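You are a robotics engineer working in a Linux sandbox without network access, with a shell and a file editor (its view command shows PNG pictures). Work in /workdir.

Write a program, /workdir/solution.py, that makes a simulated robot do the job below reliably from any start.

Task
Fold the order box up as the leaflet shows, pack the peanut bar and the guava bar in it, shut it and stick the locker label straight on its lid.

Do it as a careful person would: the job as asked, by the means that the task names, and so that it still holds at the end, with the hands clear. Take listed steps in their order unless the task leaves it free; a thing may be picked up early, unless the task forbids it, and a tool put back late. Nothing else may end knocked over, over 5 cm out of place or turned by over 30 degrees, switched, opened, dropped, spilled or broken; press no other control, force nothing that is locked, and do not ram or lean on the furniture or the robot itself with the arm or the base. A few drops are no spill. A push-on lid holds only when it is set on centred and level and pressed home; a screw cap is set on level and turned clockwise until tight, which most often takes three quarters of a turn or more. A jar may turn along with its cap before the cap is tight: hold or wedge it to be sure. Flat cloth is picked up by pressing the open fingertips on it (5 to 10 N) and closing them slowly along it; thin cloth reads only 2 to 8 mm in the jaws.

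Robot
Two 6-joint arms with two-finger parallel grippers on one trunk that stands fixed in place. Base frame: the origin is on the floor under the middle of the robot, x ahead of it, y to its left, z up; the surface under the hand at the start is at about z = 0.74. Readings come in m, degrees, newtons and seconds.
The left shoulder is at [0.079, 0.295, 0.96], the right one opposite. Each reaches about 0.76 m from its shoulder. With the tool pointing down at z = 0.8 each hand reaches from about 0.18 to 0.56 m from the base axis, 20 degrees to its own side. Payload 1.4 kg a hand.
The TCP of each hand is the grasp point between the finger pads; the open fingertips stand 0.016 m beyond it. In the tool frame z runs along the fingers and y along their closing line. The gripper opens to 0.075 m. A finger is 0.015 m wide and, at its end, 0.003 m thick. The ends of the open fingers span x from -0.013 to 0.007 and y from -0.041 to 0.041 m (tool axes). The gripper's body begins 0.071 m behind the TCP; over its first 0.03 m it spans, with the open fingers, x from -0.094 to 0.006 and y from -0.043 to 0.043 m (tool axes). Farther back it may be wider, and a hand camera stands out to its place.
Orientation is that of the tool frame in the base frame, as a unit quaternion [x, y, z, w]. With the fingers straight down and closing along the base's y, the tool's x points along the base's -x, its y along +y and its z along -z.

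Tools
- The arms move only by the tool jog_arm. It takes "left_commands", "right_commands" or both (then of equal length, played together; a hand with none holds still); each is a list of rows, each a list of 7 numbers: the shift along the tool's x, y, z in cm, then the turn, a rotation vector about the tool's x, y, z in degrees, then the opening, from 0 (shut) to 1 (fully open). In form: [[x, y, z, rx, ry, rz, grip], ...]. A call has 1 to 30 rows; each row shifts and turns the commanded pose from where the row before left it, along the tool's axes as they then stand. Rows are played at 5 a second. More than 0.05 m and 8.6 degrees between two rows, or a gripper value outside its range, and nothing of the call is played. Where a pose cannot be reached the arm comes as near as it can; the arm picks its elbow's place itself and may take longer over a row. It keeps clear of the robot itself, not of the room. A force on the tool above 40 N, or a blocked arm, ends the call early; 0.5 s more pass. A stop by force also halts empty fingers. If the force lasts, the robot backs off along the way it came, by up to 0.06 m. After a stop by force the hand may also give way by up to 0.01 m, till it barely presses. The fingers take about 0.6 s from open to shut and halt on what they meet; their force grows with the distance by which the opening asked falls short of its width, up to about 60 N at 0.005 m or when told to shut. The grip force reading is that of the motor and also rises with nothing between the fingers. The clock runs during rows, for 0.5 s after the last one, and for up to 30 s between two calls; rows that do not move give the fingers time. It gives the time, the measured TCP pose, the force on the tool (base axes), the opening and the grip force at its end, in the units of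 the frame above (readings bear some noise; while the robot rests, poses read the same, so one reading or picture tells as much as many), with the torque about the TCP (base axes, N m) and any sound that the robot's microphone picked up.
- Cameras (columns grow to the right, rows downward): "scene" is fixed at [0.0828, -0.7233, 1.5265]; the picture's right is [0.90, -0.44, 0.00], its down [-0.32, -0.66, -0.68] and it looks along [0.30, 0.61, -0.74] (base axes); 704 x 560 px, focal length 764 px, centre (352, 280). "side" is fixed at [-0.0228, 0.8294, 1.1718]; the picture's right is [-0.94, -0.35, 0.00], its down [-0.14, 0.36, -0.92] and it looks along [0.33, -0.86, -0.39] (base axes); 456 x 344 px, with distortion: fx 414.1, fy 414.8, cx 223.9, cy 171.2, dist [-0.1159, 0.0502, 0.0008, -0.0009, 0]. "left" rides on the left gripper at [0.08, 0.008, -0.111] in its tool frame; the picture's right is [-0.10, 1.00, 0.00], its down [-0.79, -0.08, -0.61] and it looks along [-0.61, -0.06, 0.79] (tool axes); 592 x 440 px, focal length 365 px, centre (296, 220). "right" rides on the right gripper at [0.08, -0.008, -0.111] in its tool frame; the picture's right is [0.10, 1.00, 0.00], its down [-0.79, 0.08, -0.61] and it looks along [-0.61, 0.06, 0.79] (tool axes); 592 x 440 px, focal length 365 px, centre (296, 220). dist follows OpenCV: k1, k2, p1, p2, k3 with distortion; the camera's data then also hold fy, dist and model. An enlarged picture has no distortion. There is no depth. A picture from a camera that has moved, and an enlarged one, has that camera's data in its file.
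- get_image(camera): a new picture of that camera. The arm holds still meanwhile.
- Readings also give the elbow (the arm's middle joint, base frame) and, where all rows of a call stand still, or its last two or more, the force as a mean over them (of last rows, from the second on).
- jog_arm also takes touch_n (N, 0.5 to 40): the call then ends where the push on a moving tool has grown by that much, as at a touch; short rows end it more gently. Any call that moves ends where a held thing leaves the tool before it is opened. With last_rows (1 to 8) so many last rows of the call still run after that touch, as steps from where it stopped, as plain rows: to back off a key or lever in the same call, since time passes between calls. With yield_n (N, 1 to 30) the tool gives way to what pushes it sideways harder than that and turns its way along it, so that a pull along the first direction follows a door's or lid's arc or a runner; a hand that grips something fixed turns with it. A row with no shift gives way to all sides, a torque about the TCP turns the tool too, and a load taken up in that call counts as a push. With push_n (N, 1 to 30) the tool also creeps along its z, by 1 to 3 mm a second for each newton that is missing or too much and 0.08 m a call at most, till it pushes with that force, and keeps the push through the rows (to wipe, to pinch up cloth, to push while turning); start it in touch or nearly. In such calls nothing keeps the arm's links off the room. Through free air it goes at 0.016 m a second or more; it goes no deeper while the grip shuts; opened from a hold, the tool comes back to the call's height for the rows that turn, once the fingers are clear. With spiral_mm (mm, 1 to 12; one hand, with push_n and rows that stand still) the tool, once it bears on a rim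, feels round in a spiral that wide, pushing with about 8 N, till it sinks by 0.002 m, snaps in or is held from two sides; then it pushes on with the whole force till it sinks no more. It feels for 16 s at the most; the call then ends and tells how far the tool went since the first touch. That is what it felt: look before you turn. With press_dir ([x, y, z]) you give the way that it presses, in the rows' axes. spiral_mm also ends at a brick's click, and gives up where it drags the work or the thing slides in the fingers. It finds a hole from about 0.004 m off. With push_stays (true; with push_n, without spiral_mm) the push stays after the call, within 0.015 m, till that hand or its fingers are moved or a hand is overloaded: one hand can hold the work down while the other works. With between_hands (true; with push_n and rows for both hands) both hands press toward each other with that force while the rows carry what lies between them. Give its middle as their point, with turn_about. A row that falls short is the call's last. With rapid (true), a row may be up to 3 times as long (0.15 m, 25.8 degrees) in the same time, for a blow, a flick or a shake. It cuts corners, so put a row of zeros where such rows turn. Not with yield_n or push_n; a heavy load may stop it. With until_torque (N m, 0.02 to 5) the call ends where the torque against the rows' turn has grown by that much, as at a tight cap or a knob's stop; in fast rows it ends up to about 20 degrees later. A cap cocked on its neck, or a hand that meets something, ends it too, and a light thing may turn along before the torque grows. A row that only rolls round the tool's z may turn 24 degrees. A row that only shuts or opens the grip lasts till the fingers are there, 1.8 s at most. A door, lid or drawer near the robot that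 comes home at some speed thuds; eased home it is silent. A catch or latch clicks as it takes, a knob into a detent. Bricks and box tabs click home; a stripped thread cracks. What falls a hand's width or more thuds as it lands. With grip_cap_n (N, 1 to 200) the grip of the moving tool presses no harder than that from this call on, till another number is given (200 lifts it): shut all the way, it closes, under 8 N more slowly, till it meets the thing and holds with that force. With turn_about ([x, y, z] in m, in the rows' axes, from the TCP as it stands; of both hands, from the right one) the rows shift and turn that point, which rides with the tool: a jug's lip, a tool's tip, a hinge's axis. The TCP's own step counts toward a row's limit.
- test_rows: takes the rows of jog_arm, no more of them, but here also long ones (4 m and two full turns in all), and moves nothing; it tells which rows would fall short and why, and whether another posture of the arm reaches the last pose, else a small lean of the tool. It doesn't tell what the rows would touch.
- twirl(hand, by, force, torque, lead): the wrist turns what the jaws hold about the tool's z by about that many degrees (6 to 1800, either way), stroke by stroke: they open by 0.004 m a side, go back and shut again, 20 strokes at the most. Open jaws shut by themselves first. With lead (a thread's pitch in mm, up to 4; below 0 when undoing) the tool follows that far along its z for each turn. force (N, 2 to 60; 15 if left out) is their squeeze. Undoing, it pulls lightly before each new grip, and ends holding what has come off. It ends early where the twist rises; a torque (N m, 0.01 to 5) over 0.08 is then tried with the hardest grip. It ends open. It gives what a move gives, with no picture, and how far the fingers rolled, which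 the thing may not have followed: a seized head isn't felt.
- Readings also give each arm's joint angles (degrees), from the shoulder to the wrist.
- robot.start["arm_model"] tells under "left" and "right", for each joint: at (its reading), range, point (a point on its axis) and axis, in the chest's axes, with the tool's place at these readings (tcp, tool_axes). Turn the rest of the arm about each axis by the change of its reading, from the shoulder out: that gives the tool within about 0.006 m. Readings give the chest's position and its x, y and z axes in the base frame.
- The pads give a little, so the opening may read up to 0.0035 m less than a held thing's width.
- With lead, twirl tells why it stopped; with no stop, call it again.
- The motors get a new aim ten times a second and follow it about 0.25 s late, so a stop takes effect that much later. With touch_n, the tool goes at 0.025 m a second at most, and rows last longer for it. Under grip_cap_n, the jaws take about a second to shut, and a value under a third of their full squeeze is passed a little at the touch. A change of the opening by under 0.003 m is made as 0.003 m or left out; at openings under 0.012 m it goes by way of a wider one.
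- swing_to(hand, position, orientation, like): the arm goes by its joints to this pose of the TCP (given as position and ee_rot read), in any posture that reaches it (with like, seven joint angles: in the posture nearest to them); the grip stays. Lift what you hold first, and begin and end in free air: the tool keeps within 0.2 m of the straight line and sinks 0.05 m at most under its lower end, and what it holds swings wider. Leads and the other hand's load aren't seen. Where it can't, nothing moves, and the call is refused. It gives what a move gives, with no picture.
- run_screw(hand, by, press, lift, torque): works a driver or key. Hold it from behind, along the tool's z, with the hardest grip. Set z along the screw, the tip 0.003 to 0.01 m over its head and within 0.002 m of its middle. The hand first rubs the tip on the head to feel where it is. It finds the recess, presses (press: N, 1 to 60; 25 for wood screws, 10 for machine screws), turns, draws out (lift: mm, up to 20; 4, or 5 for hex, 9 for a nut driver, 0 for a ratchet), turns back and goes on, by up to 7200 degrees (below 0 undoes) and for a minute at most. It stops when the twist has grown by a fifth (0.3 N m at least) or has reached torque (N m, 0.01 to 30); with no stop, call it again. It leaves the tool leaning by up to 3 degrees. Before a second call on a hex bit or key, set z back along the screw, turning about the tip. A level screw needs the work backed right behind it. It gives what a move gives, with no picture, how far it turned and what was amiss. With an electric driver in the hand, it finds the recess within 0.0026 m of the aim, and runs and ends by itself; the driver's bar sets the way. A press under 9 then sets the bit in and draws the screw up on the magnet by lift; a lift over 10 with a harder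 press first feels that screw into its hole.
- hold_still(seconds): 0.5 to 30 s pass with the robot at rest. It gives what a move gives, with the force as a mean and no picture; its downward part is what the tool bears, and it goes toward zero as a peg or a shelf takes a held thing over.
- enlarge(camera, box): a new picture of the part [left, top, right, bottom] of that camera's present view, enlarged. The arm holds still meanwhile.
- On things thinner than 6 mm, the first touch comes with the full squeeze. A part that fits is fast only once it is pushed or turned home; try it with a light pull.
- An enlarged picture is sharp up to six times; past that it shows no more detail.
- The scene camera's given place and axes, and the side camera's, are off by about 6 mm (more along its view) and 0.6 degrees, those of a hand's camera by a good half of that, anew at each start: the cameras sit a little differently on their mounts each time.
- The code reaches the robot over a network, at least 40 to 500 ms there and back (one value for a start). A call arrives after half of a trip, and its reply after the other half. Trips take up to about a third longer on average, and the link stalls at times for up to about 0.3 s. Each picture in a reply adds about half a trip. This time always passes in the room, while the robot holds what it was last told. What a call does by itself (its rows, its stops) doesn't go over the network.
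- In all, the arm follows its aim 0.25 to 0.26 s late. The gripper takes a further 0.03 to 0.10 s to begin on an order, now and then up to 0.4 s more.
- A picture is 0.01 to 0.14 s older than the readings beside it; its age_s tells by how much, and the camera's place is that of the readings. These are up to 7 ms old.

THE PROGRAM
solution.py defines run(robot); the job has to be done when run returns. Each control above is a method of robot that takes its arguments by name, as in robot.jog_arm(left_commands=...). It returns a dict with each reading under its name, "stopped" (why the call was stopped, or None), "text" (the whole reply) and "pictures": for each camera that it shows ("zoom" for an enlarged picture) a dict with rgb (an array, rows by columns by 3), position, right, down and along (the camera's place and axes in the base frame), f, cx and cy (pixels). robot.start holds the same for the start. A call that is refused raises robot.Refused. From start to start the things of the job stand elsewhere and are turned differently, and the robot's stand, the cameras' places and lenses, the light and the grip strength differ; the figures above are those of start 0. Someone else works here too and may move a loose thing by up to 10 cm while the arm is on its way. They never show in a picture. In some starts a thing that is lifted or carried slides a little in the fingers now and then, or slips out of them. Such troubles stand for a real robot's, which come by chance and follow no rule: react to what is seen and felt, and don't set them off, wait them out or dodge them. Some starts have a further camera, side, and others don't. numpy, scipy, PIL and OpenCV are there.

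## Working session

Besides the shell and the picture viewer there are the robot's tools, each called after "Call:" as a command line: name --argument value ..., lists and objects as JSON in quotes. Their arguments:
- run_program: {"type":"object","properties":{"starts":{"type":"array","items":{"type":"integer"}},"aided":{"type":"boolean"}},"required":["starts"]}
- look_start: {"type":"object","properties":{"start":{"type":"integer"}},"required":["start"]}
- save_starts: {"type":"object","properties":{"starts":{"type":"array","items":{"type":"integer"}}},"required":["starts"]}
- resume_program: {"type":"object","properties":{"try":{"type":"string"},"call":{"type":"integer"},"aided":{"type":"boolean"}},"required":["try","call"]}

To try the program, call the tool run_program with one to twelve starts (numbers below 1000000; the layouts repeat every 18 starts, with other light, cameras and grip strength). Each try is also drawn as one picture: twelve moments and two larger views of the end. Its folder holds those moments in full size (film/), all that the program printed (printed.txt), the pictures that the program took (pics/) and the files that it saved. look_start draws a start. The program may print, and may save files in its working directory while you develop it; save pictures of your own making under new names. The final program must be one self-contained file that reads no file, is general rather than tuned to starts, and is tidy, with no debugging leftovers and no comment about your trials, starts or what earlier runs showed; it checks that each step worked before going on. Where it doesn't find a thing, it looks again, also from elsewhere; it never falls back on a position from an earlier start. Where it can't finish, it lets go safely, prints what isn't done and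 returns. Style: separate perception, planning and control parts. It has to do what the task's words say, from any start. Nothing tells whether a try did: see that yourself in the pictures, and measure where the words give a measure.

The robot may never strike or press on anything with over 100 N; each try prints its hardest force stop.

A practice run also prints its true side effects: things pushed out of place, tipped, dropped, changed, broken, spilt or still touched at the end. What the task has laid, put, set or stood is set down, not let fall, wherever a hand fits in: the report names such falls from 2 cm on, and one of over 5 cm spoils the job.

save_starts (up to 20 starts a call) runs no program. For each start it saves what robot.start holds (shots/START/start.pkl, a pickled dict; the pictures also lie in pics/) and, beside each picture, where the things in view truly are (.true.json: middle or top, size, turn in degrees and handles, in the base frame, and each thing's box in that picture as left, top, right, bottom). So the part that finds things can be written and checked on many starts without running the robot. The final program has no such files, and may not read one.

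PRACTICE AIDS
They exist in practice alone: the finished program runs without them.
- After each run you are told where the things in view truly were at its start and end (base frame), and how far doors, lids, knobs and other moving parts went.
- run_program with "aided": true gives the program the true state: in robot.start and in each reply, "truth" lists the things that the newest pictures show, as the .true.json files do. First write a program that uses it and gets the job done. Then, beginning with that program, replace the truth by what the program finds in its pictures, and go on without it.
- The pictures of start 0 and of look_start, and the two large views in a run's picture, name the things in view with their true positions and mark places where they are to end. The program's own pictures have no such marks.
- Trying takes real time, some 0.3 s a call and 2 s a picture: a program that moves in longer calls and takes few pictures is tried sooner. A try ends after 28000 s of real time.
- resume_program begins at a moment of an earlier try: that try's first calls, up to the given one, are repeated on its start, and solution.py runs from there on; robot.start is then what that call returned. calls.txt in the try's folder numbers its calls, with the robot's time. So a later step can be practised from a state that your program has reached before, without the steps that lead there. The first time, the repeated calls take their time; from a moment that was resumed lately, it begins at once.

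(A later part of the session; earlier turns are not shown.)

```bash
cd /workdir && cat src/f2_moves.py src/f3_places.py
```

```text
BAR_BALLS = chain_of_balls((-30, 0, 0, 28), (30, 0, 0, 28), 3)


def bar_grips(bar, hand_leans):
    """Ways to take a bar by its long sides: the tip pose in the bar's frame, and the steps up to the lift."""
    for side, turn, lean in product(SIDES, (0, 180), hand_leans):
        held = standing(hand(0, lean), np.array([-0.005, 0, -0.004]), 0.06)
        grasp = bar @ pose(rot(Z, turn)) @ held
        yield side, lean, held, [Step(drawn_back(grasp, 0.075), WIDEST), Step(drawn_back(grasp, 0.025), WIDEST, exact=True),
                                 Step(grasp, WIDEST, pace=0.005), Step(grasp, squeeze=5.0),
                                 Step(shifted(grasp, 0.015 * Z), check=True)]


def bar_packs(world, bar, across):
    """Ways to lay a bar from front to back in the tray, this many mm left of its middle. The hand
    leans toward the robot there, so that it clears the lid."""
    moves = []
    for side, lean, held, steps in bar_grips(bar, [(-30, 0), (-36, 0)]):
        def laid(back, height, opening=0.0, inward=0.0, **more):
            place = np.array([back, across - np.sign(across) * inward, height + 10]) * MM
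            return Step(world.box @ pose(p=place) @ held, opening, **more)

        steps = steps + [laid(-2, 80, inward=10), laid(-2, 66, inward=5, exact=True), laid(0, 8), laid(9, 4, pace=0.004),
                         laid(9, 0, push=-3 * Z, pace=0.003), laid(9, 0), laid(9, 0, 0.06, squeeze=FULL_GRIP),
                         laid(2, 25, 0.06), laid(-6, 80, 0.06, 10)]
        moves.append(Move(side, steps, (lean[0] / 60) ** 2, lean))
    return moves


def bar_shifts(bar, goals):
    """Ways to put a bar down elsewhere on the table; each goal comes with its cost."""
    moves = []
    for side, lean, held, steps in bar_grips(bar, list(product((-45, -30, -15, 0, 15), (0, -12, 12)))):
        for cost, goal in goals:
            laid = goal @ held
            ending = [Step(shifted(laid, 0.015 * Z)), Step(laid, push=-3 * Z, pace=0.004), Step(laid),
                      Step(laid, WIDEST, squeeze=FULL_GRIP), Step(shifted(laid, 0.05 * Z), WIDEST)]
            moves.append(Move(side, steps + ending, cost + (lean[0] / 40) ** 2 + (lean[1] / 10) ** 2, (lean, goal[:2, 3])))
    return moves


def front_hold(world, side):
    """Holds the tray by pinching its front wall."""
    R = world.box[:3, :3] @ hand(-SIGN[side] * 90, (0, SIGN[side] * 38))

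    def at(height, opening, press=0.0, **more):
        return Step(pose(R, apply(world.box, np.array([-56.5, SIGN[side] * 38, height]) * MM)), opening * MM, -press * Z, **more)

    return Move(side, [at(85, 34), at(33, 34, exact=True), at(33, 0, squeeze=25.0), at(33, 0, 12)])


# The left hand's heading and lean as it sweeps a wing from 0 to 165 degrees
WING_SWEEP = [(70, 8, 50), (60, -12, 45), (50, -28, 34), (45, -42, 22)]


def wing_folds(world, side, goal):
    name, mirror = side + " wing", SIGN[side]
    course, moves = there_and_back(world.angles[name], goal, 22), []
    states = [{name: angle, "lid": world.angles["lid"] + 8 * effort * cos(angle * 0.75)} for angle, effort, _ in course]
    frames = [world.frames(**state)[name] for state in states]
    for turn in (0, -20, 20):
        steps = []
        for (angle, effort, dwell), state, frame in zip(course, states, frames):
            heading, ahead, out = (np.interp(angle, np.linspace(0, 165, 4), column) for column in zip(*WING_SWEEP))
            tip = pose(world.box[:3, :3] @ hand(mirror * (heading + turn), (ahead, mirror * out)), apply(frame, [0.158, mirror * 0.117, 0]))
            steps.append(Step(against(frame, name, tip, -frame[:3, 2])[0], 0.0, 2.8 * effort * frame[:3, 2], state,
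                              dwell=dwell, tracked=effort == 1))
        first, last = (shifted(steps[i].tip, -0.015 * frames[i][:3, 2]) for i in (0, -1))
        clear = 0.04 * mirror * world.box[:3, 1] + 0.02 * Z
        steps = [Step(shifted(first, clear)), Step(first, exact=True)] + steps
        steps += [Step(tip, angles=steps[-1].angles) for tip in (last, shifted(last, clear))]
        moves.append(Move(side, steps, abs(turn) / 40, turn))
    return moves


def tuck_folds(world, goal):
    """Ways to pinch the tuck flap of the upright lid and bend it forward; the upper finger alone then
    presses it on, along the lid, so that the lid's own crease stays as it is."""
    leaning = {"lid": -3.0}
    upright, hinge, moves, start = Hinge(world, "tuck"), Hinge(world, "tuck", **leaning), [], world.angles["tuck"]
    for side, flip, slant, along in product(SIDES, (1, -1), (15, 30, 45), (0, 20, 40)):
        finger = OuterFinger(hinge, 53.4, -SIGN[side] * along, flip, -SIGN[side] * slant)

        def pressing(angle, force, **more):
            tilt, overlap, opening, back = (np.interp(angle, [100, goal], ends) for ends in ((16, 22), (19, 24), (20, 32), (0.1, 0.4)))
            step = finger.under(angle, tilt, overlap, opening, pace=0.005, **more)
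            return replace(step, push=force * (back * world.box[:3, 0] - Z))

        grip = Step(pose(astride(upright, start, flip, finger.slant), upright.point(finger.along, 39, start)))
        steps = [Step(drawn_back(grip.tip, 0.05), 0.04), Step(grip.tip, 0.04, exact=True), grip, grip]
        folds = carried(world, "tuck", grip, [{"tuck": a, **leaning} for a in span(start, 80, 21)[1:]])
        steps += [replace(step, push=-6.5 * sin(step.angles["tuck"]) * Z) for step in folds]
        steps += [pressing(105, 6), pressing(goal, 5.5, dwell=SETTING), pressing(95, 1.5), pressing(70, 0)]
        steps += [replace(steps[-1], tip=drawn_back(shifted(steps[-1].tip, 0.008 * Z), by)) for by in (0.0, 0.05)]
        moves.append(Move(side, steps, (slant / 60) ** 2, (flip, slant, along)))
    return moves


def lid_shuts(world):
    """Ways to shut the lid: one finger bends the tuck flap far in, the other closes on the lid behind
    it, and the two carry that wedge down until the flap is inside the front wall. The rear finger
    then presses the lid home."""
    moves, lid, tuck = [], max(world.angles["lid"], 0.0), world.angles["tuck"]
    for side, slant in product(SIDES, (15, 25, 35)):
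        def facing(lean):
            R = world.box[:3, :3] @ rot(Y, -lean) @ hand(-90 * SIGN[side], (0, slant * SIGN[side]))
            return R, SIGN[side] * R[:, 1]

        def on(name, beyond, state):
            frame = world.frames(**state)[name]
            return apply(frame, np.array([223.6 + beyond, SIGN[side] * 32, -1.5]) * MM), frame[:3, 2]

        def wedge(down, bent, spare, push=0.0, clear=0.0, **more):
            state = {"lid": down, "tuck": bent}
            R, rearward = facing(max(down - 38, 0))
            (front, _), (ridge, inward) = on("tuck", 30, state), on("lid", 0, state)
            opening = min((ridge - front) @ inward / (rearward @ inward) + spare * MM, WIDEST)
            return Step(pose(R, front + rearward * opening / 2 + clear * MM * Z), opening, -push * Z, state, 0.005, **more)

        def pressing(down, lean, push, clear=0.0, **more):
            state = {"lid": down, "tuck": 100.0}
            R, rearward = facing(lean)
            return Step(pose(R, on("lid", -32, state)[0] - 0.02 * rearward + clear * MM * Z), 0.04, -push * Z, state, 0.005, **more)

        steps = [wedge(lid, tuck, 30, clear=35), wedge(lid, tuck, 30, clear=15, exact=True)]
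        steps += [wedge(lid + 3, 85, 20, 2, tracked=True), wedge(lid + 8, 105, 10, 2.8, tracked=True)]
        steps += [wedge(down, np.interp(down, [20, 45], [108, 116]), 0, np.interp(down, [20, 60], [3, 1.8]), tracked=True)
                  for down in span(lid + 20, 75, 16)]
        steps[-1].check = True
        steps += [pressing(76, 15, 2), pressing(78, -6, 2), pressing(90, -6, 3), pressing(91, -6, 10, dwell=SETTING),
                  pressing(90, -6, 0), pressing(90, -6, 0, 50)]
        moves.append(Move(side, steps, abs(slant - 25) / 30, slant))
    return moves


def label_grip(label, angle, flip, skew, slant):
    """The tip pose that pinches the label's near edge by its faces, with the hand raised by the angle."""
    R = rot(Z, skew) @ rot(Y, angle - 90) @ hand(-90 * flip, (0, slant))
    return label @ pose(R, (-0.011, 0, 0.003))


def lid_middle(world):
    return pose(world.box[:3, :3], apply(world.frames()["lid"], [0.1689, 0, -CARD / 2]))


def label_takes(world):
    """Ways to pinch the part of the label that stands out from the feeder and to peel it off; each
    ends in the pose in which that grip lays it on the lid."""
    moves = []
    for side, way in product(SIDES, product((40, 48, 56, 64), (1, -1), (-30, -15, 0, 15, 30, 40), (0, -15, -30))):
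        grip, laid = label_grip(world.label, *way), label_grip(lid_middle(world), *way)
        under = shifted(grip, -0.004 * Z)
        steps = [Step(drawn_back(grip, 0.06), 0.04), Step(drawn_back(under, 0.025), 0.04), Step(under, 0.04, exact=True),
                 Step(grip, 0.02), Step(grip, 0.01), Step(grip, squeeze=25.0), Step(drawn_back(shifted(grip, 0.012 * Z), 0.002), pace=0.003),
                 Step(drawn_back(shifted(grip, 0.03 * Z), 0.02), pace=0.004, check=True), Step(shifted(laid, 0.05 * Z)), Step(laid)]
        moves.append(Move(side, steps, ((way[0] - 35) / 25) ** 2 + (way[2] / 35) ** 2 + (way[3] / 50) ** 2, way))
    return moves


def label_laying(world, side, laid):
    """The steps that lay the label down, and those that draw the lower finger out from under it."""
    opened = shifted(laid, 0.005 * laid[:3, 1] * np.sign(laid[2, 1]))
    out = shifted(opened, -0.025 * unit(laid[:3, 2] * [1, 1, 0] + world.box[:3, 0]))
    return Move(side, [Step(shifted(laid, 0.03 * Z)), Step(shifted(laid, 0.02 * Z), exact=True), Step(laid, pace=0.003),
                       Step(laid, push=-2 * Z, check=True), Step(opened, 0.01), Step(opened, 0.01, squeeze=FULL_GRIP),
                       Step(out, 0.01, pace=0.003), Step(drawn_back(out, 0.03), 0.01)])


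def label_holds(world, side):
    """Ways to press the label's far part on the lid while the other hand still has its near edge."""
    moves, lid = [], lid_middle(world)
    for heading, ahead, out in product((-90, -60, -30, 0), (0, 12, 24), (25, 40)):
        tip = lid @ standing(hand(SIGN[side] * heading, (ahead, SIGN[side] * out)), np.array([0.012, SIGN[side] * 0.024, 0]))
        steps = [Step(drawn_back(tip, 0.045)), Step(shifted(tip, 0.008 * Z), exact=True), Step(tip, pace=0.003), Step(tip, push=-6 * Z)]
        moves.append(Move(side, steps, (out / 80) ** 2, (heading, ahead, out)))
    return moves


def label_rubs(world):
    """Ways to rub the label on, row by row: the fingers press on its middle and spread to its ends."""
    moves, lid = [], lid_middle(world)
    for side, lean in product(SIDES, (0, -12, -24)):
        steps = []
        for row in (0.015, 0.0, -0.015):
            tip = lid @ standing(hand(0, (lean, 0)), row * X)
            steps += [Step(shifted(tip, 0.008 * Z), 0.004, exact=True), Step(tip, 0.004, pace=0.003)]
            steps += [Step(tip, opening, -7 * Z) for opening in np.linspace(0.004, 0.066, 7)]
            steps += [steps[-1], Step(tip, 0.066), Step(shifted(tip, 0.01 * Z), 0.066)]
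        moves.append(Move(side, [Step(shifted(steps[0].tip, 0.03 * Z))] + steps, (lean / 24) ** 2, lean))
    return moves
RIM = EDGES[EDGES[:, 6] > 0][::4, :3]  # points round the flat blank
NEAR_RIM = RIM[RIM[:, 0] < 0.115]  # those that stay low once the lid is up
BLANK_MIDDLE = pose(p=(0.05, 0.0, 0.0))


def lying(x, y, yaw=0.0, height=CARD / 2):
    return pose(rot(Z, yaw), (x, y, TABLE + height))


def rim_gaps(block, boxes, rim=RIM):
    return block.gaps((apply(np.array(boxes), rim), 0.0)).min(axis=-1)


def blank_costs(world, boxes, berth):
    """How near the flat blank comes, in each of these poses, to what stands on the table for good."""
    blocks = [block for name, block in world.blocks().items() if name not in BARS] + [SHELF]
    return sum(crowding(rim_gaps(block, boxes), berth) for block in blocks)


def work_place(world):
    """Where both hands can get at the box from all sides."""
    ys = np.arange(0.035, 0.085, 0.005)
    boxes = [lying(max(0.355, world.table_edge + 0.08), y) for y in ys]
    return boxes[np.argmin(((ys - ys[0]) / 0.04) ** 2 + 3 * crowding(rim_gaps(world.blocks()["feeder"], boxes, NEAR_RIM), 0.08))]


def first_place_costs(world, boxes):
    """How ill each pose of the flat blank suits the first fold, for which a finger needs table before its front edge."""
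    boxes, goal = np.array(boxes), work_place(world)
    front = apply(boxes, np.array([-0.1153, 0, 0]))[:, 0]
    yaws = np.array([yaw_of(box) for box in boxes])
    return ((((boxes - goal)[:, :2, 3] / [0.07, 0.05]) ** 2).sum(axis=1) + (yaws / 14) ** 2 + 3 * blank_costs(world, boxes, 0.015)
            + 6 * crowding(front - world.table_edge, 0.042) + 15 * crowding(front - SHELF_FRONT, 0.07))


def blank_course(world):
    """Poses through which the flat blank slides to the best place for the first fold."""
    boxes = [lying(*place) for place in product(np.arange(0.28, 0.47, 0.008), np.arange(-0.03, 0.14, 0.015), range(-15, 16, 5))]
    start, goal = world.box @ BLANK_MIDDLE, boxes[first_place_costs(world, boxes).argmin()] @ BLANK_MIDDLE
    distance, angle = gap(start, goal)
    shares, courses = np.linspace(0, 1, int(max(distance / 0.02, angle / 8)) + 2)[1:], []
    for detour in product(np.arange(-0.06, 0.07, 0.02), repeat=2):
        course = [shifted(blend(start, goal, s), sin(180 * s) * np.r_[detour, 0]) @ inv(BLANK_MIDDLE) for s in shares]
        courses.append((blank_costs(world, course, 0.02).sum() + 10 * np.hypot(*detour), course))
    return min(courses, key=lambda entry: entry[0])[1]


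def slides(world, course, side):
    """Ways for one hand to press on its own end of the flat blank and to take it through these poses."""
    moves, press, boxes = [], 6.0, np.array([world.box] + course)
    spots = [(u, s * v) for s in (1, -1) for u, v in ((0, 185), (0, 122), (35, 185), (-35, 185), (-86, 60), (-85, 115), (85, 115), (170, 55), (250, 30))]
    for spot, heading, lean in product(spots, (-40, 0, 40), product((0, -20, -35), (0, 20))):
        points = apply(boxes, np.array([*spot, 1.5]) * MM)
        aside = (SIGN[side] * (points - (boxes @ BLANK_MIDDLE)[:, :3, 3])[:, 1]).min()
        if aside > 0.07 and points[:, 0].min() > world.table_edge + 0.03:
            tips = standing(hand(heading, (lean[0], SIGN[side] * lean[1])), points)
            steps = [Step(shifted(tips[0], 0.04 * Z)), Step(shifted(tips[0], 0.005 * Z)), Step(tips[0], push=-press * Z, pace=0.003)]
            steps += [Step(tip, push=press * (0.38 * unit(way) - Z)) for tip, way in zip(tips[1:], np.diff(points, axis=0))]
            steps += [steps[-1], Step(tips[-1], push=-press * Z), Step(tips[-1]), Step(shifted(tips[-1], 0.04 * Z))]
            moves.append(Move(side, steps, (np.hypot(*lean) / 45) ** 2 + (heading / 120) ** 2 + 0.1 / aside, (spot, heading, lean)))
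    return moves


def box_carry(world, side, tip, goal):
    """The hand that pinches the front wall lets the bottom down and takes the box to the goal."""
    held, steps = inv(world.frames()["front"]) @ tip, [Step(tip)]
    for share in span(0, 1, 0.3)[1:]:
        state = {"bottom": 15.0, "front": 50.0}
        steps.append(Step(panel_frames(state, blend(world.box, goal, share))["front"] @ held, angles=state))
    state = {"bottom": 0.0, "front": 62.0}
    return Move(side, steps + [Step(panel_frames(state, goal)["front"] @ held, angles=state)])


def needed_room(world, course):
    """Points of the table that the box passes on its course and that the fingers need round it afterward."""
    work = work_place(world)
    boxes = course + [blend(course[-1], work, s) for s in (0.5, 1.0)]
    margins = grid(np.linspace(-0.07, 0.07, 5), np.linspace(-0.25, 0.25, 15), 0.0).reshape(-1, 3)
    return np.vstack([apply(np.array(boxes), RIM).reshape(-1, 3), apply(work, margins)])


def bar_room(bar, points):
    return Block(bar, BAR / 2).gaps((points, 0.0)).min()


def bar_rests(world, name, points):
    """Free places for a bar, clear of these points, from which it can be packed; each with a cost."""
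    others = [block for other, block in world.blocks().items() if other != name]
    outline, goals = grid(np.linspace(-0.06, 0.05, 6), np.linspace(-0.04, 0.04, 4), 0.0).reshape(-1, 3), []
    for x, y, sign in product(np.arange(0.36, 0.56, 0.03), np.arange(0.24, 0.5, 0.03), (1, -1)):
        goal = lying(x, sign * y, 0, BAR[2] / 2)
        room = min([bar_room(goal, points)] + [rim_gaps(block, [goal], outline)[0] - block.berth for block in others])
        if room > 0.012 and x > world.table_edge + 0.08:
            goals.append((crowding(room, 0.04) + 4 * gap(goal, world.bars[name])[0] + 3 * np.hypot(x - 0.44, y - 0.33), goal))
    return sorted(goals, key=lambda entry: entry[0])[:8]
```

```bash
cd /workdir && cat src/g0_body.py src/g1_hands.py src/g2_eyes.py
```

```text
# ==============================================================================================
# CONTROL: the soft arms, aimed so that the fingertips go where they should
# ==============================================================================================

BREAKAWAY = 0.15  # degrees of travel over which a joint's friction turns round


def trailing(side, q, slip):
    """The degrees by which each joint trails its command when it has last moved that way."""
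    load = AS_BUILT[side].gravity_torque(q)
    band = [0.43, 0.27, 0.32, 0.85, 0.82, 0.68] + np.abs(load) * [0, 0.14, 0.14, 0.27, 0.49, 0]
    return band * slip + [-0.09, 0.07, -0.28, 0.22, -0.03, -0.01] + load * [0, -0.03, -0.01, -0.09, -0.34, 0]


def read_pose(reply, side):
    """Where the motors say that the fingertips are."""
    return pose(Rotation.from_quat(reply[side + "_ee_rot"]).as_matrix(), reply[side + "_position"]) @ TCP_TO_TIP


class Arm:
    def __init__(self, side, reply):
        self.side, self.built = side, AS_BUILT[side]
        self.model = ArmModel(side, inv(read_pose(reply, side)) @ camera_pose(reply["pictures"][side]))
        self.slip = np.zeros(6)  # the way in which each joint has last moved
        self.read(reply)
        self.aimed_opening = min(self.opening, WIDEST)
        self.restart(read_pose(reply, side))

    def read(self, reply):
        q = joints_from_reading(self.side, reply[self.side + "_joint angles"])
        J = self.built.jacobian(q, TCP_TO_TIP[2, 3])
        finer = np.array(reply[self.side + "_position"]) - (self.built.forward(q) @ TIP_TO_TCP)[:3, 3]
        self.q = q + np.degrees(J.T @ np.linalg.solve(J @ J.T + 0.002 * np.eye(3), finer))
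        self.opening = reply[self.side + "_opening"]

    def restart(self, command):
        self.command, self.slip, self.trim, self.push = command, np.zeros(6), np.zeros(6), np.zeros(3)
        self.aim, self.aimed_q = self.tip, self.q.copy()

    @property
    def chain(self):
        return self.model.chain

    @property
    def true_joints(self):
        return self.q + self.model.error(self.q, self.slip)

    @property
    def tip(self):
        return self.chain.forward(self.true_joints)

    def command_for(self, tip, push):
        """The pose to ask for so that, past friction and give, the tips get there with that force."""
        q = self.chain.inverse(tip)
        if np.isnan(q).any():
            raise Failure("out of the arm's reach")
        q = q - self.model.error(q, np.zeros(6))
        self.slip = np.clip(self.slip + (q - self.aimed_q) / BREAKAWAY, -1, 1)
        self.aim, self.aimed_q, self.push = tip, q, push
        lead = trailing(self.side, q, self.slip) - self.model.play * self.slip + self.trim
        return self.built.forward(np.clip(q + lead + push @ self.built.give(q), JOINT_LOW - 3, JOINT_HIGH + 3))

    def make_up(self, share, most=4.0):
        """Trims the command by a share of what the joints lack, up to so many newtons' worth."""
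        miss = share * (self.aimed_q - self.q - self.model.play * self.slip)
        slip = np.clip(self.slip + miss / BREAKAWAY, -1, 1)
        trim, self.slip = self.trim + miss - (slip - self.slip) * BREAKAWAY, slip
        force = np.linalg.lstsq(self.built.give(self.q).T, trim, rcond=None)[0]
        self.trim = trim / max(1.0, np.linalg.norm(force) / most)

    def exerted(self):
        """The force of the fingertips, judged by how far the joints trail their commands."""
        lag = self.built.inverse(self.command) - self.q - trailing(self.side, self.q, self.slip)
        return np.linalg.lstsq(self.built.give(self.q).T, lag, rcond=None)[0]


class Body:
    """Both arms and the cameras."""

    def __init__(self, robot):
        self.robot = robot
        self.arms = {side: Arm(side, robot.start) for side in SIDES}
        self.heard = ""

    def call(self, name, **arguments):
        reply = getattr(self.robot, name)(**arguments)
        if "left_position" in reply:
            for arm in self.arms.values():
                arm.read(reply)
            self.heard += reply["text"]
        return reply

    def follow(self, **steps):
        """Leads one hand, or both together, through their steps."""
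        now = {side: Step(self.arms[side].aim, self.arms[side].aimed_opening, self.arms[side].push) for side in steps}
        course = []
        for goals in zip(*steps.values()):
            goals = dict(zip(steps, goals))
            count = 1
            for side, goal in goals.items():
                distance, angle = gap(now[side].tip, goal.tip)
                change = np.linalg.norm((goal.push - now[side].push) * [1, 1, 0.25])
                count = max(count, *np.ceil([distance / goal.pace, angle / 7, change / 1.5,
                                             abs(goal.opening - now[side].opening) / 0.025]).astype(int))
            course += [{side: Step(blend(now[side].tip, goal.tip, s), (1 - s) * now[side].opening + s * goal.opening,
                                   (1 - s) * now[side].push + s * goal.push) for side, goal in goals.items()}
                       for s in np.arange(1, count + 1) / count]
            now = goals
        while course:
            course = course[self._play(course):]

    def _rows(self, goals):
        """The rows that take each hand on to its goal."""
        ends = {side: (self.arms[side].command, self.arms[side].command_for(goal.tip, goal.push))
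                for side, goal in goals.items()}
        count = max(int(max(distance / 0.048, angle / 8.3)) + 1 for distance, angle in (gap(*e) for e in ends.values()))
        rows = [{} for _ in range(count)]
        for side, (start, end) in ends.items():
            arm = self.arms[side]
            arm.aimed_opening = float(np.clip(goals[side].opening, 0, WIDEST))
            for i, row in enumerate(rows):
                command = blend(start, end, (i + 1) / count)
                change, arm.command = TCP_TO_TIP @ inv(arm.command) @ command @ TIP_TO_TCP, command
                row[side] = [*(100 * change[:3, 3]).tolist(), *np.degrees(log_rot(change[:3, :3])).tolist(),
                             arm.aimed_opening / WIDEST]
        return rows

    def _play(self, course):
        """Plays as much of the course as one call takes and tells how many of its goals that was."""
        rows, reached = [], []
        while len(rows) < 26 and len(set(reached)) < len(course):
            more = self._rows(course[len(set(reached))])
            rows, reached = rows + more, reached + [len(set(reached)) + 1] * len(more)
        reply = self.call("jog_arm", **{side + "_commands": [row[side] for row in rows] for side in course[0]})
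        if not reply["stopped"] and "out of reach" not in reply["text"]:
            return reached[-1]
        for side in course[0]:
            self._regain(side, reply)
        parted = re.search(r"row (\d+).*left the tool", reply["stopped"] or "")
        if not parted:
            raise Failure("a move ended early: %s" % (reply["stopped"] or "out of reach"))
        return reached[min(int(parted[1]), len(rows)) - 1]

    def _regain(self, side, reply):
        """After a move that was cut short, makes the commanded pose known again."""
        arm, here = self.arms[side], read_pose(reply, side)
        try:
            self.call("swing_to", hand=side, position=(here @ TIP_TO_TCP)[:3, 3].tolist(), like=joints_to_reading(side, arm.q),
                      orientation=Rotation.from_matrix(here[:3, :3]).as_quat().tolist())
        except self.robot.Refused:
            pass
        arm.restart(here)

    def squeeze(self, side, force=200.0, opening=0.0, rows=4):
        """Shuts the fingers to this opening, with no more than this force from now on."""
        self.arms[side].aimed_opening = opening
        self.call("jog_arm", grip_cap_n=force, **{side + "_commands": [[0.0] * 6 + [opening / WIDEST]] * rows})

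    def settle(self, side, tolerance=0.002, tries=2):
        """In free air, trims the command until the tips are at their aim."""
        arm = self.arms[side]
        for _ in range(tries):
            if np.linalg.norm((arm.tip - arm.aim)[:3, 3] * [1, 1, 0.4]) < tolerance:
                break
            arm.make_up(0.6)
            self.follow(**{side: [Step(arm.aim, arm.aimed_opening)] * 2})
        arm.trim = np.zeros(6)
MIDDLE = np.array([0.38, 0.04, TABLE])  # of the work place


def lookout(side, bearing, distance=0.28):
    """A tip pose beside the work place from which the hand's camera looks over it."""
    way = np.array([cos(bearing), SIGN[side] * sin(bearing), 0.0])
    return pose(hand(SIGN[side] * bearing + 180, 30 * way), MIDDLE + distance * way + 0.19 * Z)


def sections(move):
    """The steps of a move, parted after each one at which the outcome is checked."""
    ends = [0] + [i + 1 for i, step in enumerate(move.steps[:-1]) if step.check] + [None]
    return [move.steps[a:b] for a, b in zip(ends, ends[1:])]


class Hands:
    """Planned moves of the two hands."""

    HOLD_FORCE = 20.0

    def __init__(self, body, world):
        self.body, self.world, self.arms = body, world, body.arms
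        self.planner = Planner(world, body.arms)
        self.holding = None
        self.rests = {side: self._choose_rest(side) for side in SIDES}

    def _choose_rest(self, side):
        """The lookout at which the arm hides the least from the scene camera."""
        eye, chain, moves = self.body.robot.start["pictures"]["scene"]["position"], self.arms[side].chain, []
        spots = MIDDLE + np.array(list(product((-0.07, 0.07), (-0.15, 0, 0.15), (0, 0.12))))
        sight = spots[:, None] + unit(eye - spots)[:, None] * np.arange(0, 0.8, 0.02)[:, None]
        for bearing, distance in product(range(70, 125, 10), (0.28, 0.34)):
            tip = lookout(side, bearing, distance)
            room = ball_gaps((sight, 0.0), arm_balls(chain, np.nan_to_num(chain.inverse(tip)), WIDEST))
            moves.append(Move(side, [Step(tip, WIDEST)], 5 * np.mean(room < 0) + ((bearing - 95) / 50) ** 2 + distance))
        return self.planner.best(moves, ()).steps[0].tip

    def travel(self, side, goal, opening=None, load=None):
        arm = self.arms[side]
        opening = arm.aimed_opening if opening is None else opening
        joints, _ = self.planner.way(side, goal, max(opening, arm.opening), load)
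        tips = arm.chain.forward(joints)
        progress = np.r_[0, np.cumsum([max(d / 0.03, a / 6.5) for d, a in map(gap, tips[:-1], tips[1:])])]
        count = int(progress[-1]) + 2
        marks = np.r_[np.arange(1, count - 1), count - 1.3, count - 1] / (count - 1) * progress[-1]
        joints = np.array([np.interp(marks, progress, column) for column in joints.T]).T
        openings = np.interp(marks, [0, progress[-1] * 0.8 + 1e-9], [arm.aimed_opening, opening])
        arm.trim = np.zeros(6)
        self.body.follow(**{side: [Step(tip, o, pace=0.04) for tip, o in zip(arm.chain.forward(joints), openings)]})

    def is_parked(self, side):
        return gap(self.arms[side].aim, self.rests[side])[0] < 0.01

    def park(self, *sides):
        for side in sides:
            if not self.is_parked(side):
                self.travel(side, self.rests[side], WIDEST)

    def holds(self, spots):
        """Ways to press the box down at any of the spots (box frame, mm). A spot that also has a
        direction is pressed with open fingers that stand apart that way."""
        box, options = self.world.box, []
        for spot in spots:
            point = apply(box, np.array(spot[:3]) * MM)
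            if len(spot) == 3:
                opening, hands = 0.0, [hand(*way) for way in product(range(-150, 180, 30), leans(0, 20, 35))]
            else:
                opening, hands = 0.06, [box[:3, :3] @ rot(Z, spot[3] + turn) @ hand(0, (lean, 0))
                                        for turn, lean in product((90, -90), range(-40, 41, 10))]
            for R in hands:
                tip = standing(R, point, opening)
                steps = [Step(shifted(tip, 0.04 * Z), opening), Step(shifted(tip, 0.004 * Z), opening),
                         Step(tip, opening, pace=0.003), Step(tip, opening, -self.HOLD_FORCE * Z)]
                options += [Move(side, steps, 1.3 * (1 - R[2, 2] ** 2), spot) for side in SIDES]
        if self.holding and self.holding.note in spots:
            options.append(replace(self.holding, cost=-0.3))
        return options

    def approach(self, move):
        """Brings a hand to the start of its move; the other one is parked unless it holds the box."""
        if not self.holding:
            self.park(OTHER[move.side])
        self.travel(move.side, move.steps[0].tip, move.steps[0].opening)

    def perform(self, move):
        self.approach(move)
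        self.lead(move.side, move.steps[1:])

    def take_hold(self, hold):
        """Tells whether that is a new hold."""
        if self.holding and self.holding.side == hold.side and self.holding.steps is hold.steps:
            return False
        self.let_go()
        self.perform(hold)
        self.holding = hold
        return True

    def let_go(self):
        if self.holding:
            (first, *_, last), side, self.holding = self.holding.steps, self.holding.side, None
            opening = [Step(last.tip, first.opening, squeeze=FULL_GRIP)] * (first.opening != last.opening)
            self.lead(side, [Step(last.tip, last.opening), *opening, first])

    def lead(self, side, steps):
        arm, stretch = self.arms[side], []
        for step, following in zip(steps, steps[1:] + [None]):
            self.world.angles.update(step.angles)
            if step.squeeze:
                self.body.squeeze(side, step.squeeze, step.opening)
                continue
            stretch.append(step)
            if step.exact or step.dwell or step.tracked or not following or following.squeeze:
                arm.trim = arm.trim * stretch[0].tracked
                for part in [stretch] + [[step, step]] * bool(step.tracked and step.dwell):
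                    self.body.follow(**{side: part}, **self._bracing(side, part))
                    if step.tracked:
                        arm.make_up(0.7)
                stretch = []
            if step.exact:
                self.body.settle(side)
            if step.dwell:
                self.body.call("hold_still", seconds=step.dwell)

    def _bracing(self, side, steps):
        """Steps for the holding hand, which takes up a part of the other's sideways push."""
        if not self.holding or self.holding.side == side:
            return {}
        held = self.holding.steps[-1]
        pushes = [step.push * [0.5, 0.5, 0] for step in steps]
        return {OTHER[side]: [replace(held, push=held.push - p / max(1, np.linalg.norm(p) / 6)) for p in pushes]}
def around(points, margin):
    return (np.reshape(points, (-1, 1, 3)) + margin * np.vstack([np.eye(3), -np.eye(3)])).reshape(-1, 3)


# Heading, lean and height of the left hand in the shots from which its arm is measured
SHOTS = [(-20, (10, 5), 0.17), (-90, (0, 0), 0.08), (-90, (-20, 25), 0.04), (-50, (20, 0), 0.03), (0, (-25, 0), 0.05),
         (10, (0, 35), 0.04), (60, (15, 20), 0.08), (80, (-10, 10), 0.03)]


class Eyes:
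    """Takes pictures and keeps what is known of the work place up to date."""

    def __init__(self, hands):
        self.hands, self.body, self.world = hands, hands.body, hands.world
        self.first = self.body.robot.start["pictures"]
        self.fixed = {camera: np.eye(4) for camera in ("scene", "side") if camera in self.first}  # how each is misplaced
        self.white = {}

    def place(self, camera):
        if camera in SIDES:
            return self.body.arms[camera].tip @ self.body.arms[camera].model.mount
        return self.fixed[camera] @ camera_pose(self.first[camera])

    def view(self, camera, points=None):
        """A new view, enlarged to what it shows of these points."""
        first, size = self.first[camera], np.array(self.first[camera]["rgb"].shape[1::-1])
        low, high = 0 * size, size
        if points is not None:
            seen = apply(inv(self.place(camera)), points)
            pixels = np.clip([first["cx"], first["cy"]] + first["f"] * seen[:, :2] / np.maximum(seen[:, 2:], 0.001), 0, size)
            if np.ptp(pixels, axis=0).min() > 15:
                low, high = pixels.min(axis=0), pixels.max(axis=0)
        picture = self.body.call("enlarge", camera=camera, box=[int(a) for a in (*low, *high)])["pictures"]["zoom"]
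        if camera not in self.white:
            self.white[camera] = table_colour(picture)
        return View(picture, self.place(camera), self.white[camera], (1.2, 0.4) if camera in SIDES else (0.2, 0.02))

    def find_blank(self):
        """Finds the flat blank, and from it how the fixed cameras sit."""
        world = self.world
        for cameras in (["scene"], list(self.first)):
            views = [self.view(camera, around(WORK_AREA, 0.15)) for camera in cameras]
            fit = Fit(views[:1], search_box(views, world.angles, np.arange(-180, 180, 6)), world.angles)
            count, share = fit.refine((25, 16, 12, 8, 5, 3), 30, {}).support()
            if count > 80 and share > 0.45:
                break
        else:
            raise Failure("the flat box isn't seen")
        world.box = fit.box
        for camera in list(self.fixed):
            fit = self._shot(self.view(camera, around(world.corners(), 0.03)), (7, 0.7))
            if fit:
                self.fixed[camera] = fit.views[0].place @ inv(camera_pose(self.first[camera]))
            elif camera != "scene":
                del self.fixed[camera]

    def _shot(self, view, doubt):
        """The fit of a camera's place to the flat blank; None if too little of that is seen."""
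        view.doubt = doubt
        fit = Fit([view], self.world.box, self.world.angles).refine((40, 30, 22, 16, 11, 7, 5, 3, 2, 1.5, 1.5), 0.001, {})
        count, share = fit.support()
        return fit if count > 45 and share > 0.6 else None

    def measure_arms(self):
        """Learns the arms' errors from shots of the flat blank that each hand takes."""
        hands, world, shots = self.hands, self.world, {}
        for side in SIDES * 3:
            if side not in shots:
                taken = [shot for way in SHOTS for shot in self._take_shot(side, *way)]
                hands.park(side)
                if self.look(cameras=list(self.fixed)) < 0.0015 and len(taken) >= 5:
                    shots[side] = taken
        if len(shots) < 2:
            raise Failure("the hands' cameras don't show the flat box")
        shift, self.misfit = calibrate({side: arm.model for side, arm in hands.arms.items()}, shots, world.box)
        self.fixed = {camera: shift @ misplacement for camera, misplacement in self.fixed.items()}
        world.box = shift @ world.box
        for arm in hands.arms.values():
            arm.aim, arm.aimed_q = arm.tip, arm.q.copy()
        hands.park(*SIDES)

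    def _take_shot(self, side, heading, lean, height):
        arm, mirror, moves = self.body.arms[side], SIGN[side], []
        for ahead, aside, less in product((-0.05, -0.02, 0.01, 0.04), (0.0, 0.04, 0.08, 0.12), (0, 10, 25)):
            R = hand(mirror * (heading - less * np.sign(heading)), (lean[0], mirror * lean[1]))
            tip = pose(R, (self.world.box @ BLANK_MIDDLE)[:3, 3] + [ahead, mirror * aside, height])
            moves.append(Move(side, [Step(tip, WIDEST)], 3 * ahead - 5 * aside + less / 30))
        try:
            self.hands.travel(side, self.hands.planner.best(moves, ()).steps[0].tip, WIDEST)
        except Failure:
            return []
        fit = self._shot(self.view(side), (12, 4))
        return [(arm.q.copy(), arm.slip.copy(), fit)] if fit else []

    def survey(self):
        """Finds all that lies and stands round the box."""
        world = self.world
        views = [self.view(camera) for camera in ("scene", *SIDES)]
        world.table_edge = max(find_table_edge(view) for view in views)
        feet = (find_leaflet(view) for view in chain(views, map(self.view, self._elsewhere())))
        world.leaflet = next((foot for foot in feet if foot is not None), None)
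        world.label = self.locate("label", world.label)
        for name in BARS:
            world.bars[name] = self.locate(name, world.bars.get(name))
        self.hands.park(*SIDES)

    def _elsewhere(self, first="left"):
        """Takes each hand in turn to places from which it looks down on its side of the table, and names its camera."""
        for side in (first, OTHER[first]):
            for x, y, heading in ((0.3, 0.33, 0), (0.42, 0.3, -10), (0.36, 0.4, 45), (0.26, 0.36, 90), (0.36, 0.1, -30)):
                tip = pose(hand(SIGN[side] * heading), (x, SIGN[side] * y, TABLE + 0.2))
                try:
                    self.hands.approach(self.hands.planner.best([Move(side, [Step(tip, WIDEST)])], (), limit=1.0))
                except Failure:
                    continue
                yield side

    def spot(self, camera, name, near=None, height=None):
        """The pose of a bar or the label as one camera shows it, or None."""
        height = height or LOOKS[name][2]
        found = None if near is None else fit_thing(self.view(camera, around(near[:3, 3], 0.08)), name, height)
        if found is None:
            for place, _ in patches(self.view(camera), name, height)[:1]:
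                found = fit_thing(self.view(camera, around(place[:3, 3], 0.09)), name, height)
        return found

    def locate(self, name, near=None, first=()):
        side = "right" if name == "label" else "left"
        for camera in chain(first, ["scene", side], self._elsewhere(side), self.fixed):
            found = self.spot(camera, name, near)
            if found is not None:
                return found
        raise Failure("the %s isn't seen" % name)

    def look(self, *doubtful, cameras=None):
        """Measures the box and its creases, of which the doubtful ones may be anywhere. Tells how far it has moved."""
        world = self.world
        cameras = cameras or [*self.fixed, *SIDES]
        fit = fit_box([self.view(camera, around(world.corners(), 0.04)) for camera in cameras], world.box, world.angles, doubtful)
        if fit.support()[1] < 0.6:
            views = [self.view(camera, around(world.corners(), 0.12)) for camera in cameras]
            box = search_box(views, world.angles, yaw_of(world.box) + np.arange(-42, 43, 6))
            fit = max(fit, fit_box(views, box, world.angles, doubtful, 20), key=lambda each: each.support()[1])
            if fit.support()[1] < 0.35:
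                raise Failure("the box isn't seen")
        moved = np.linalg.norm(apply(fit.box - world.box, PANELS["bottom"].outline), axis=1).max()
        world.box, world.angles = fit.box, fit.angles
        return moved
```

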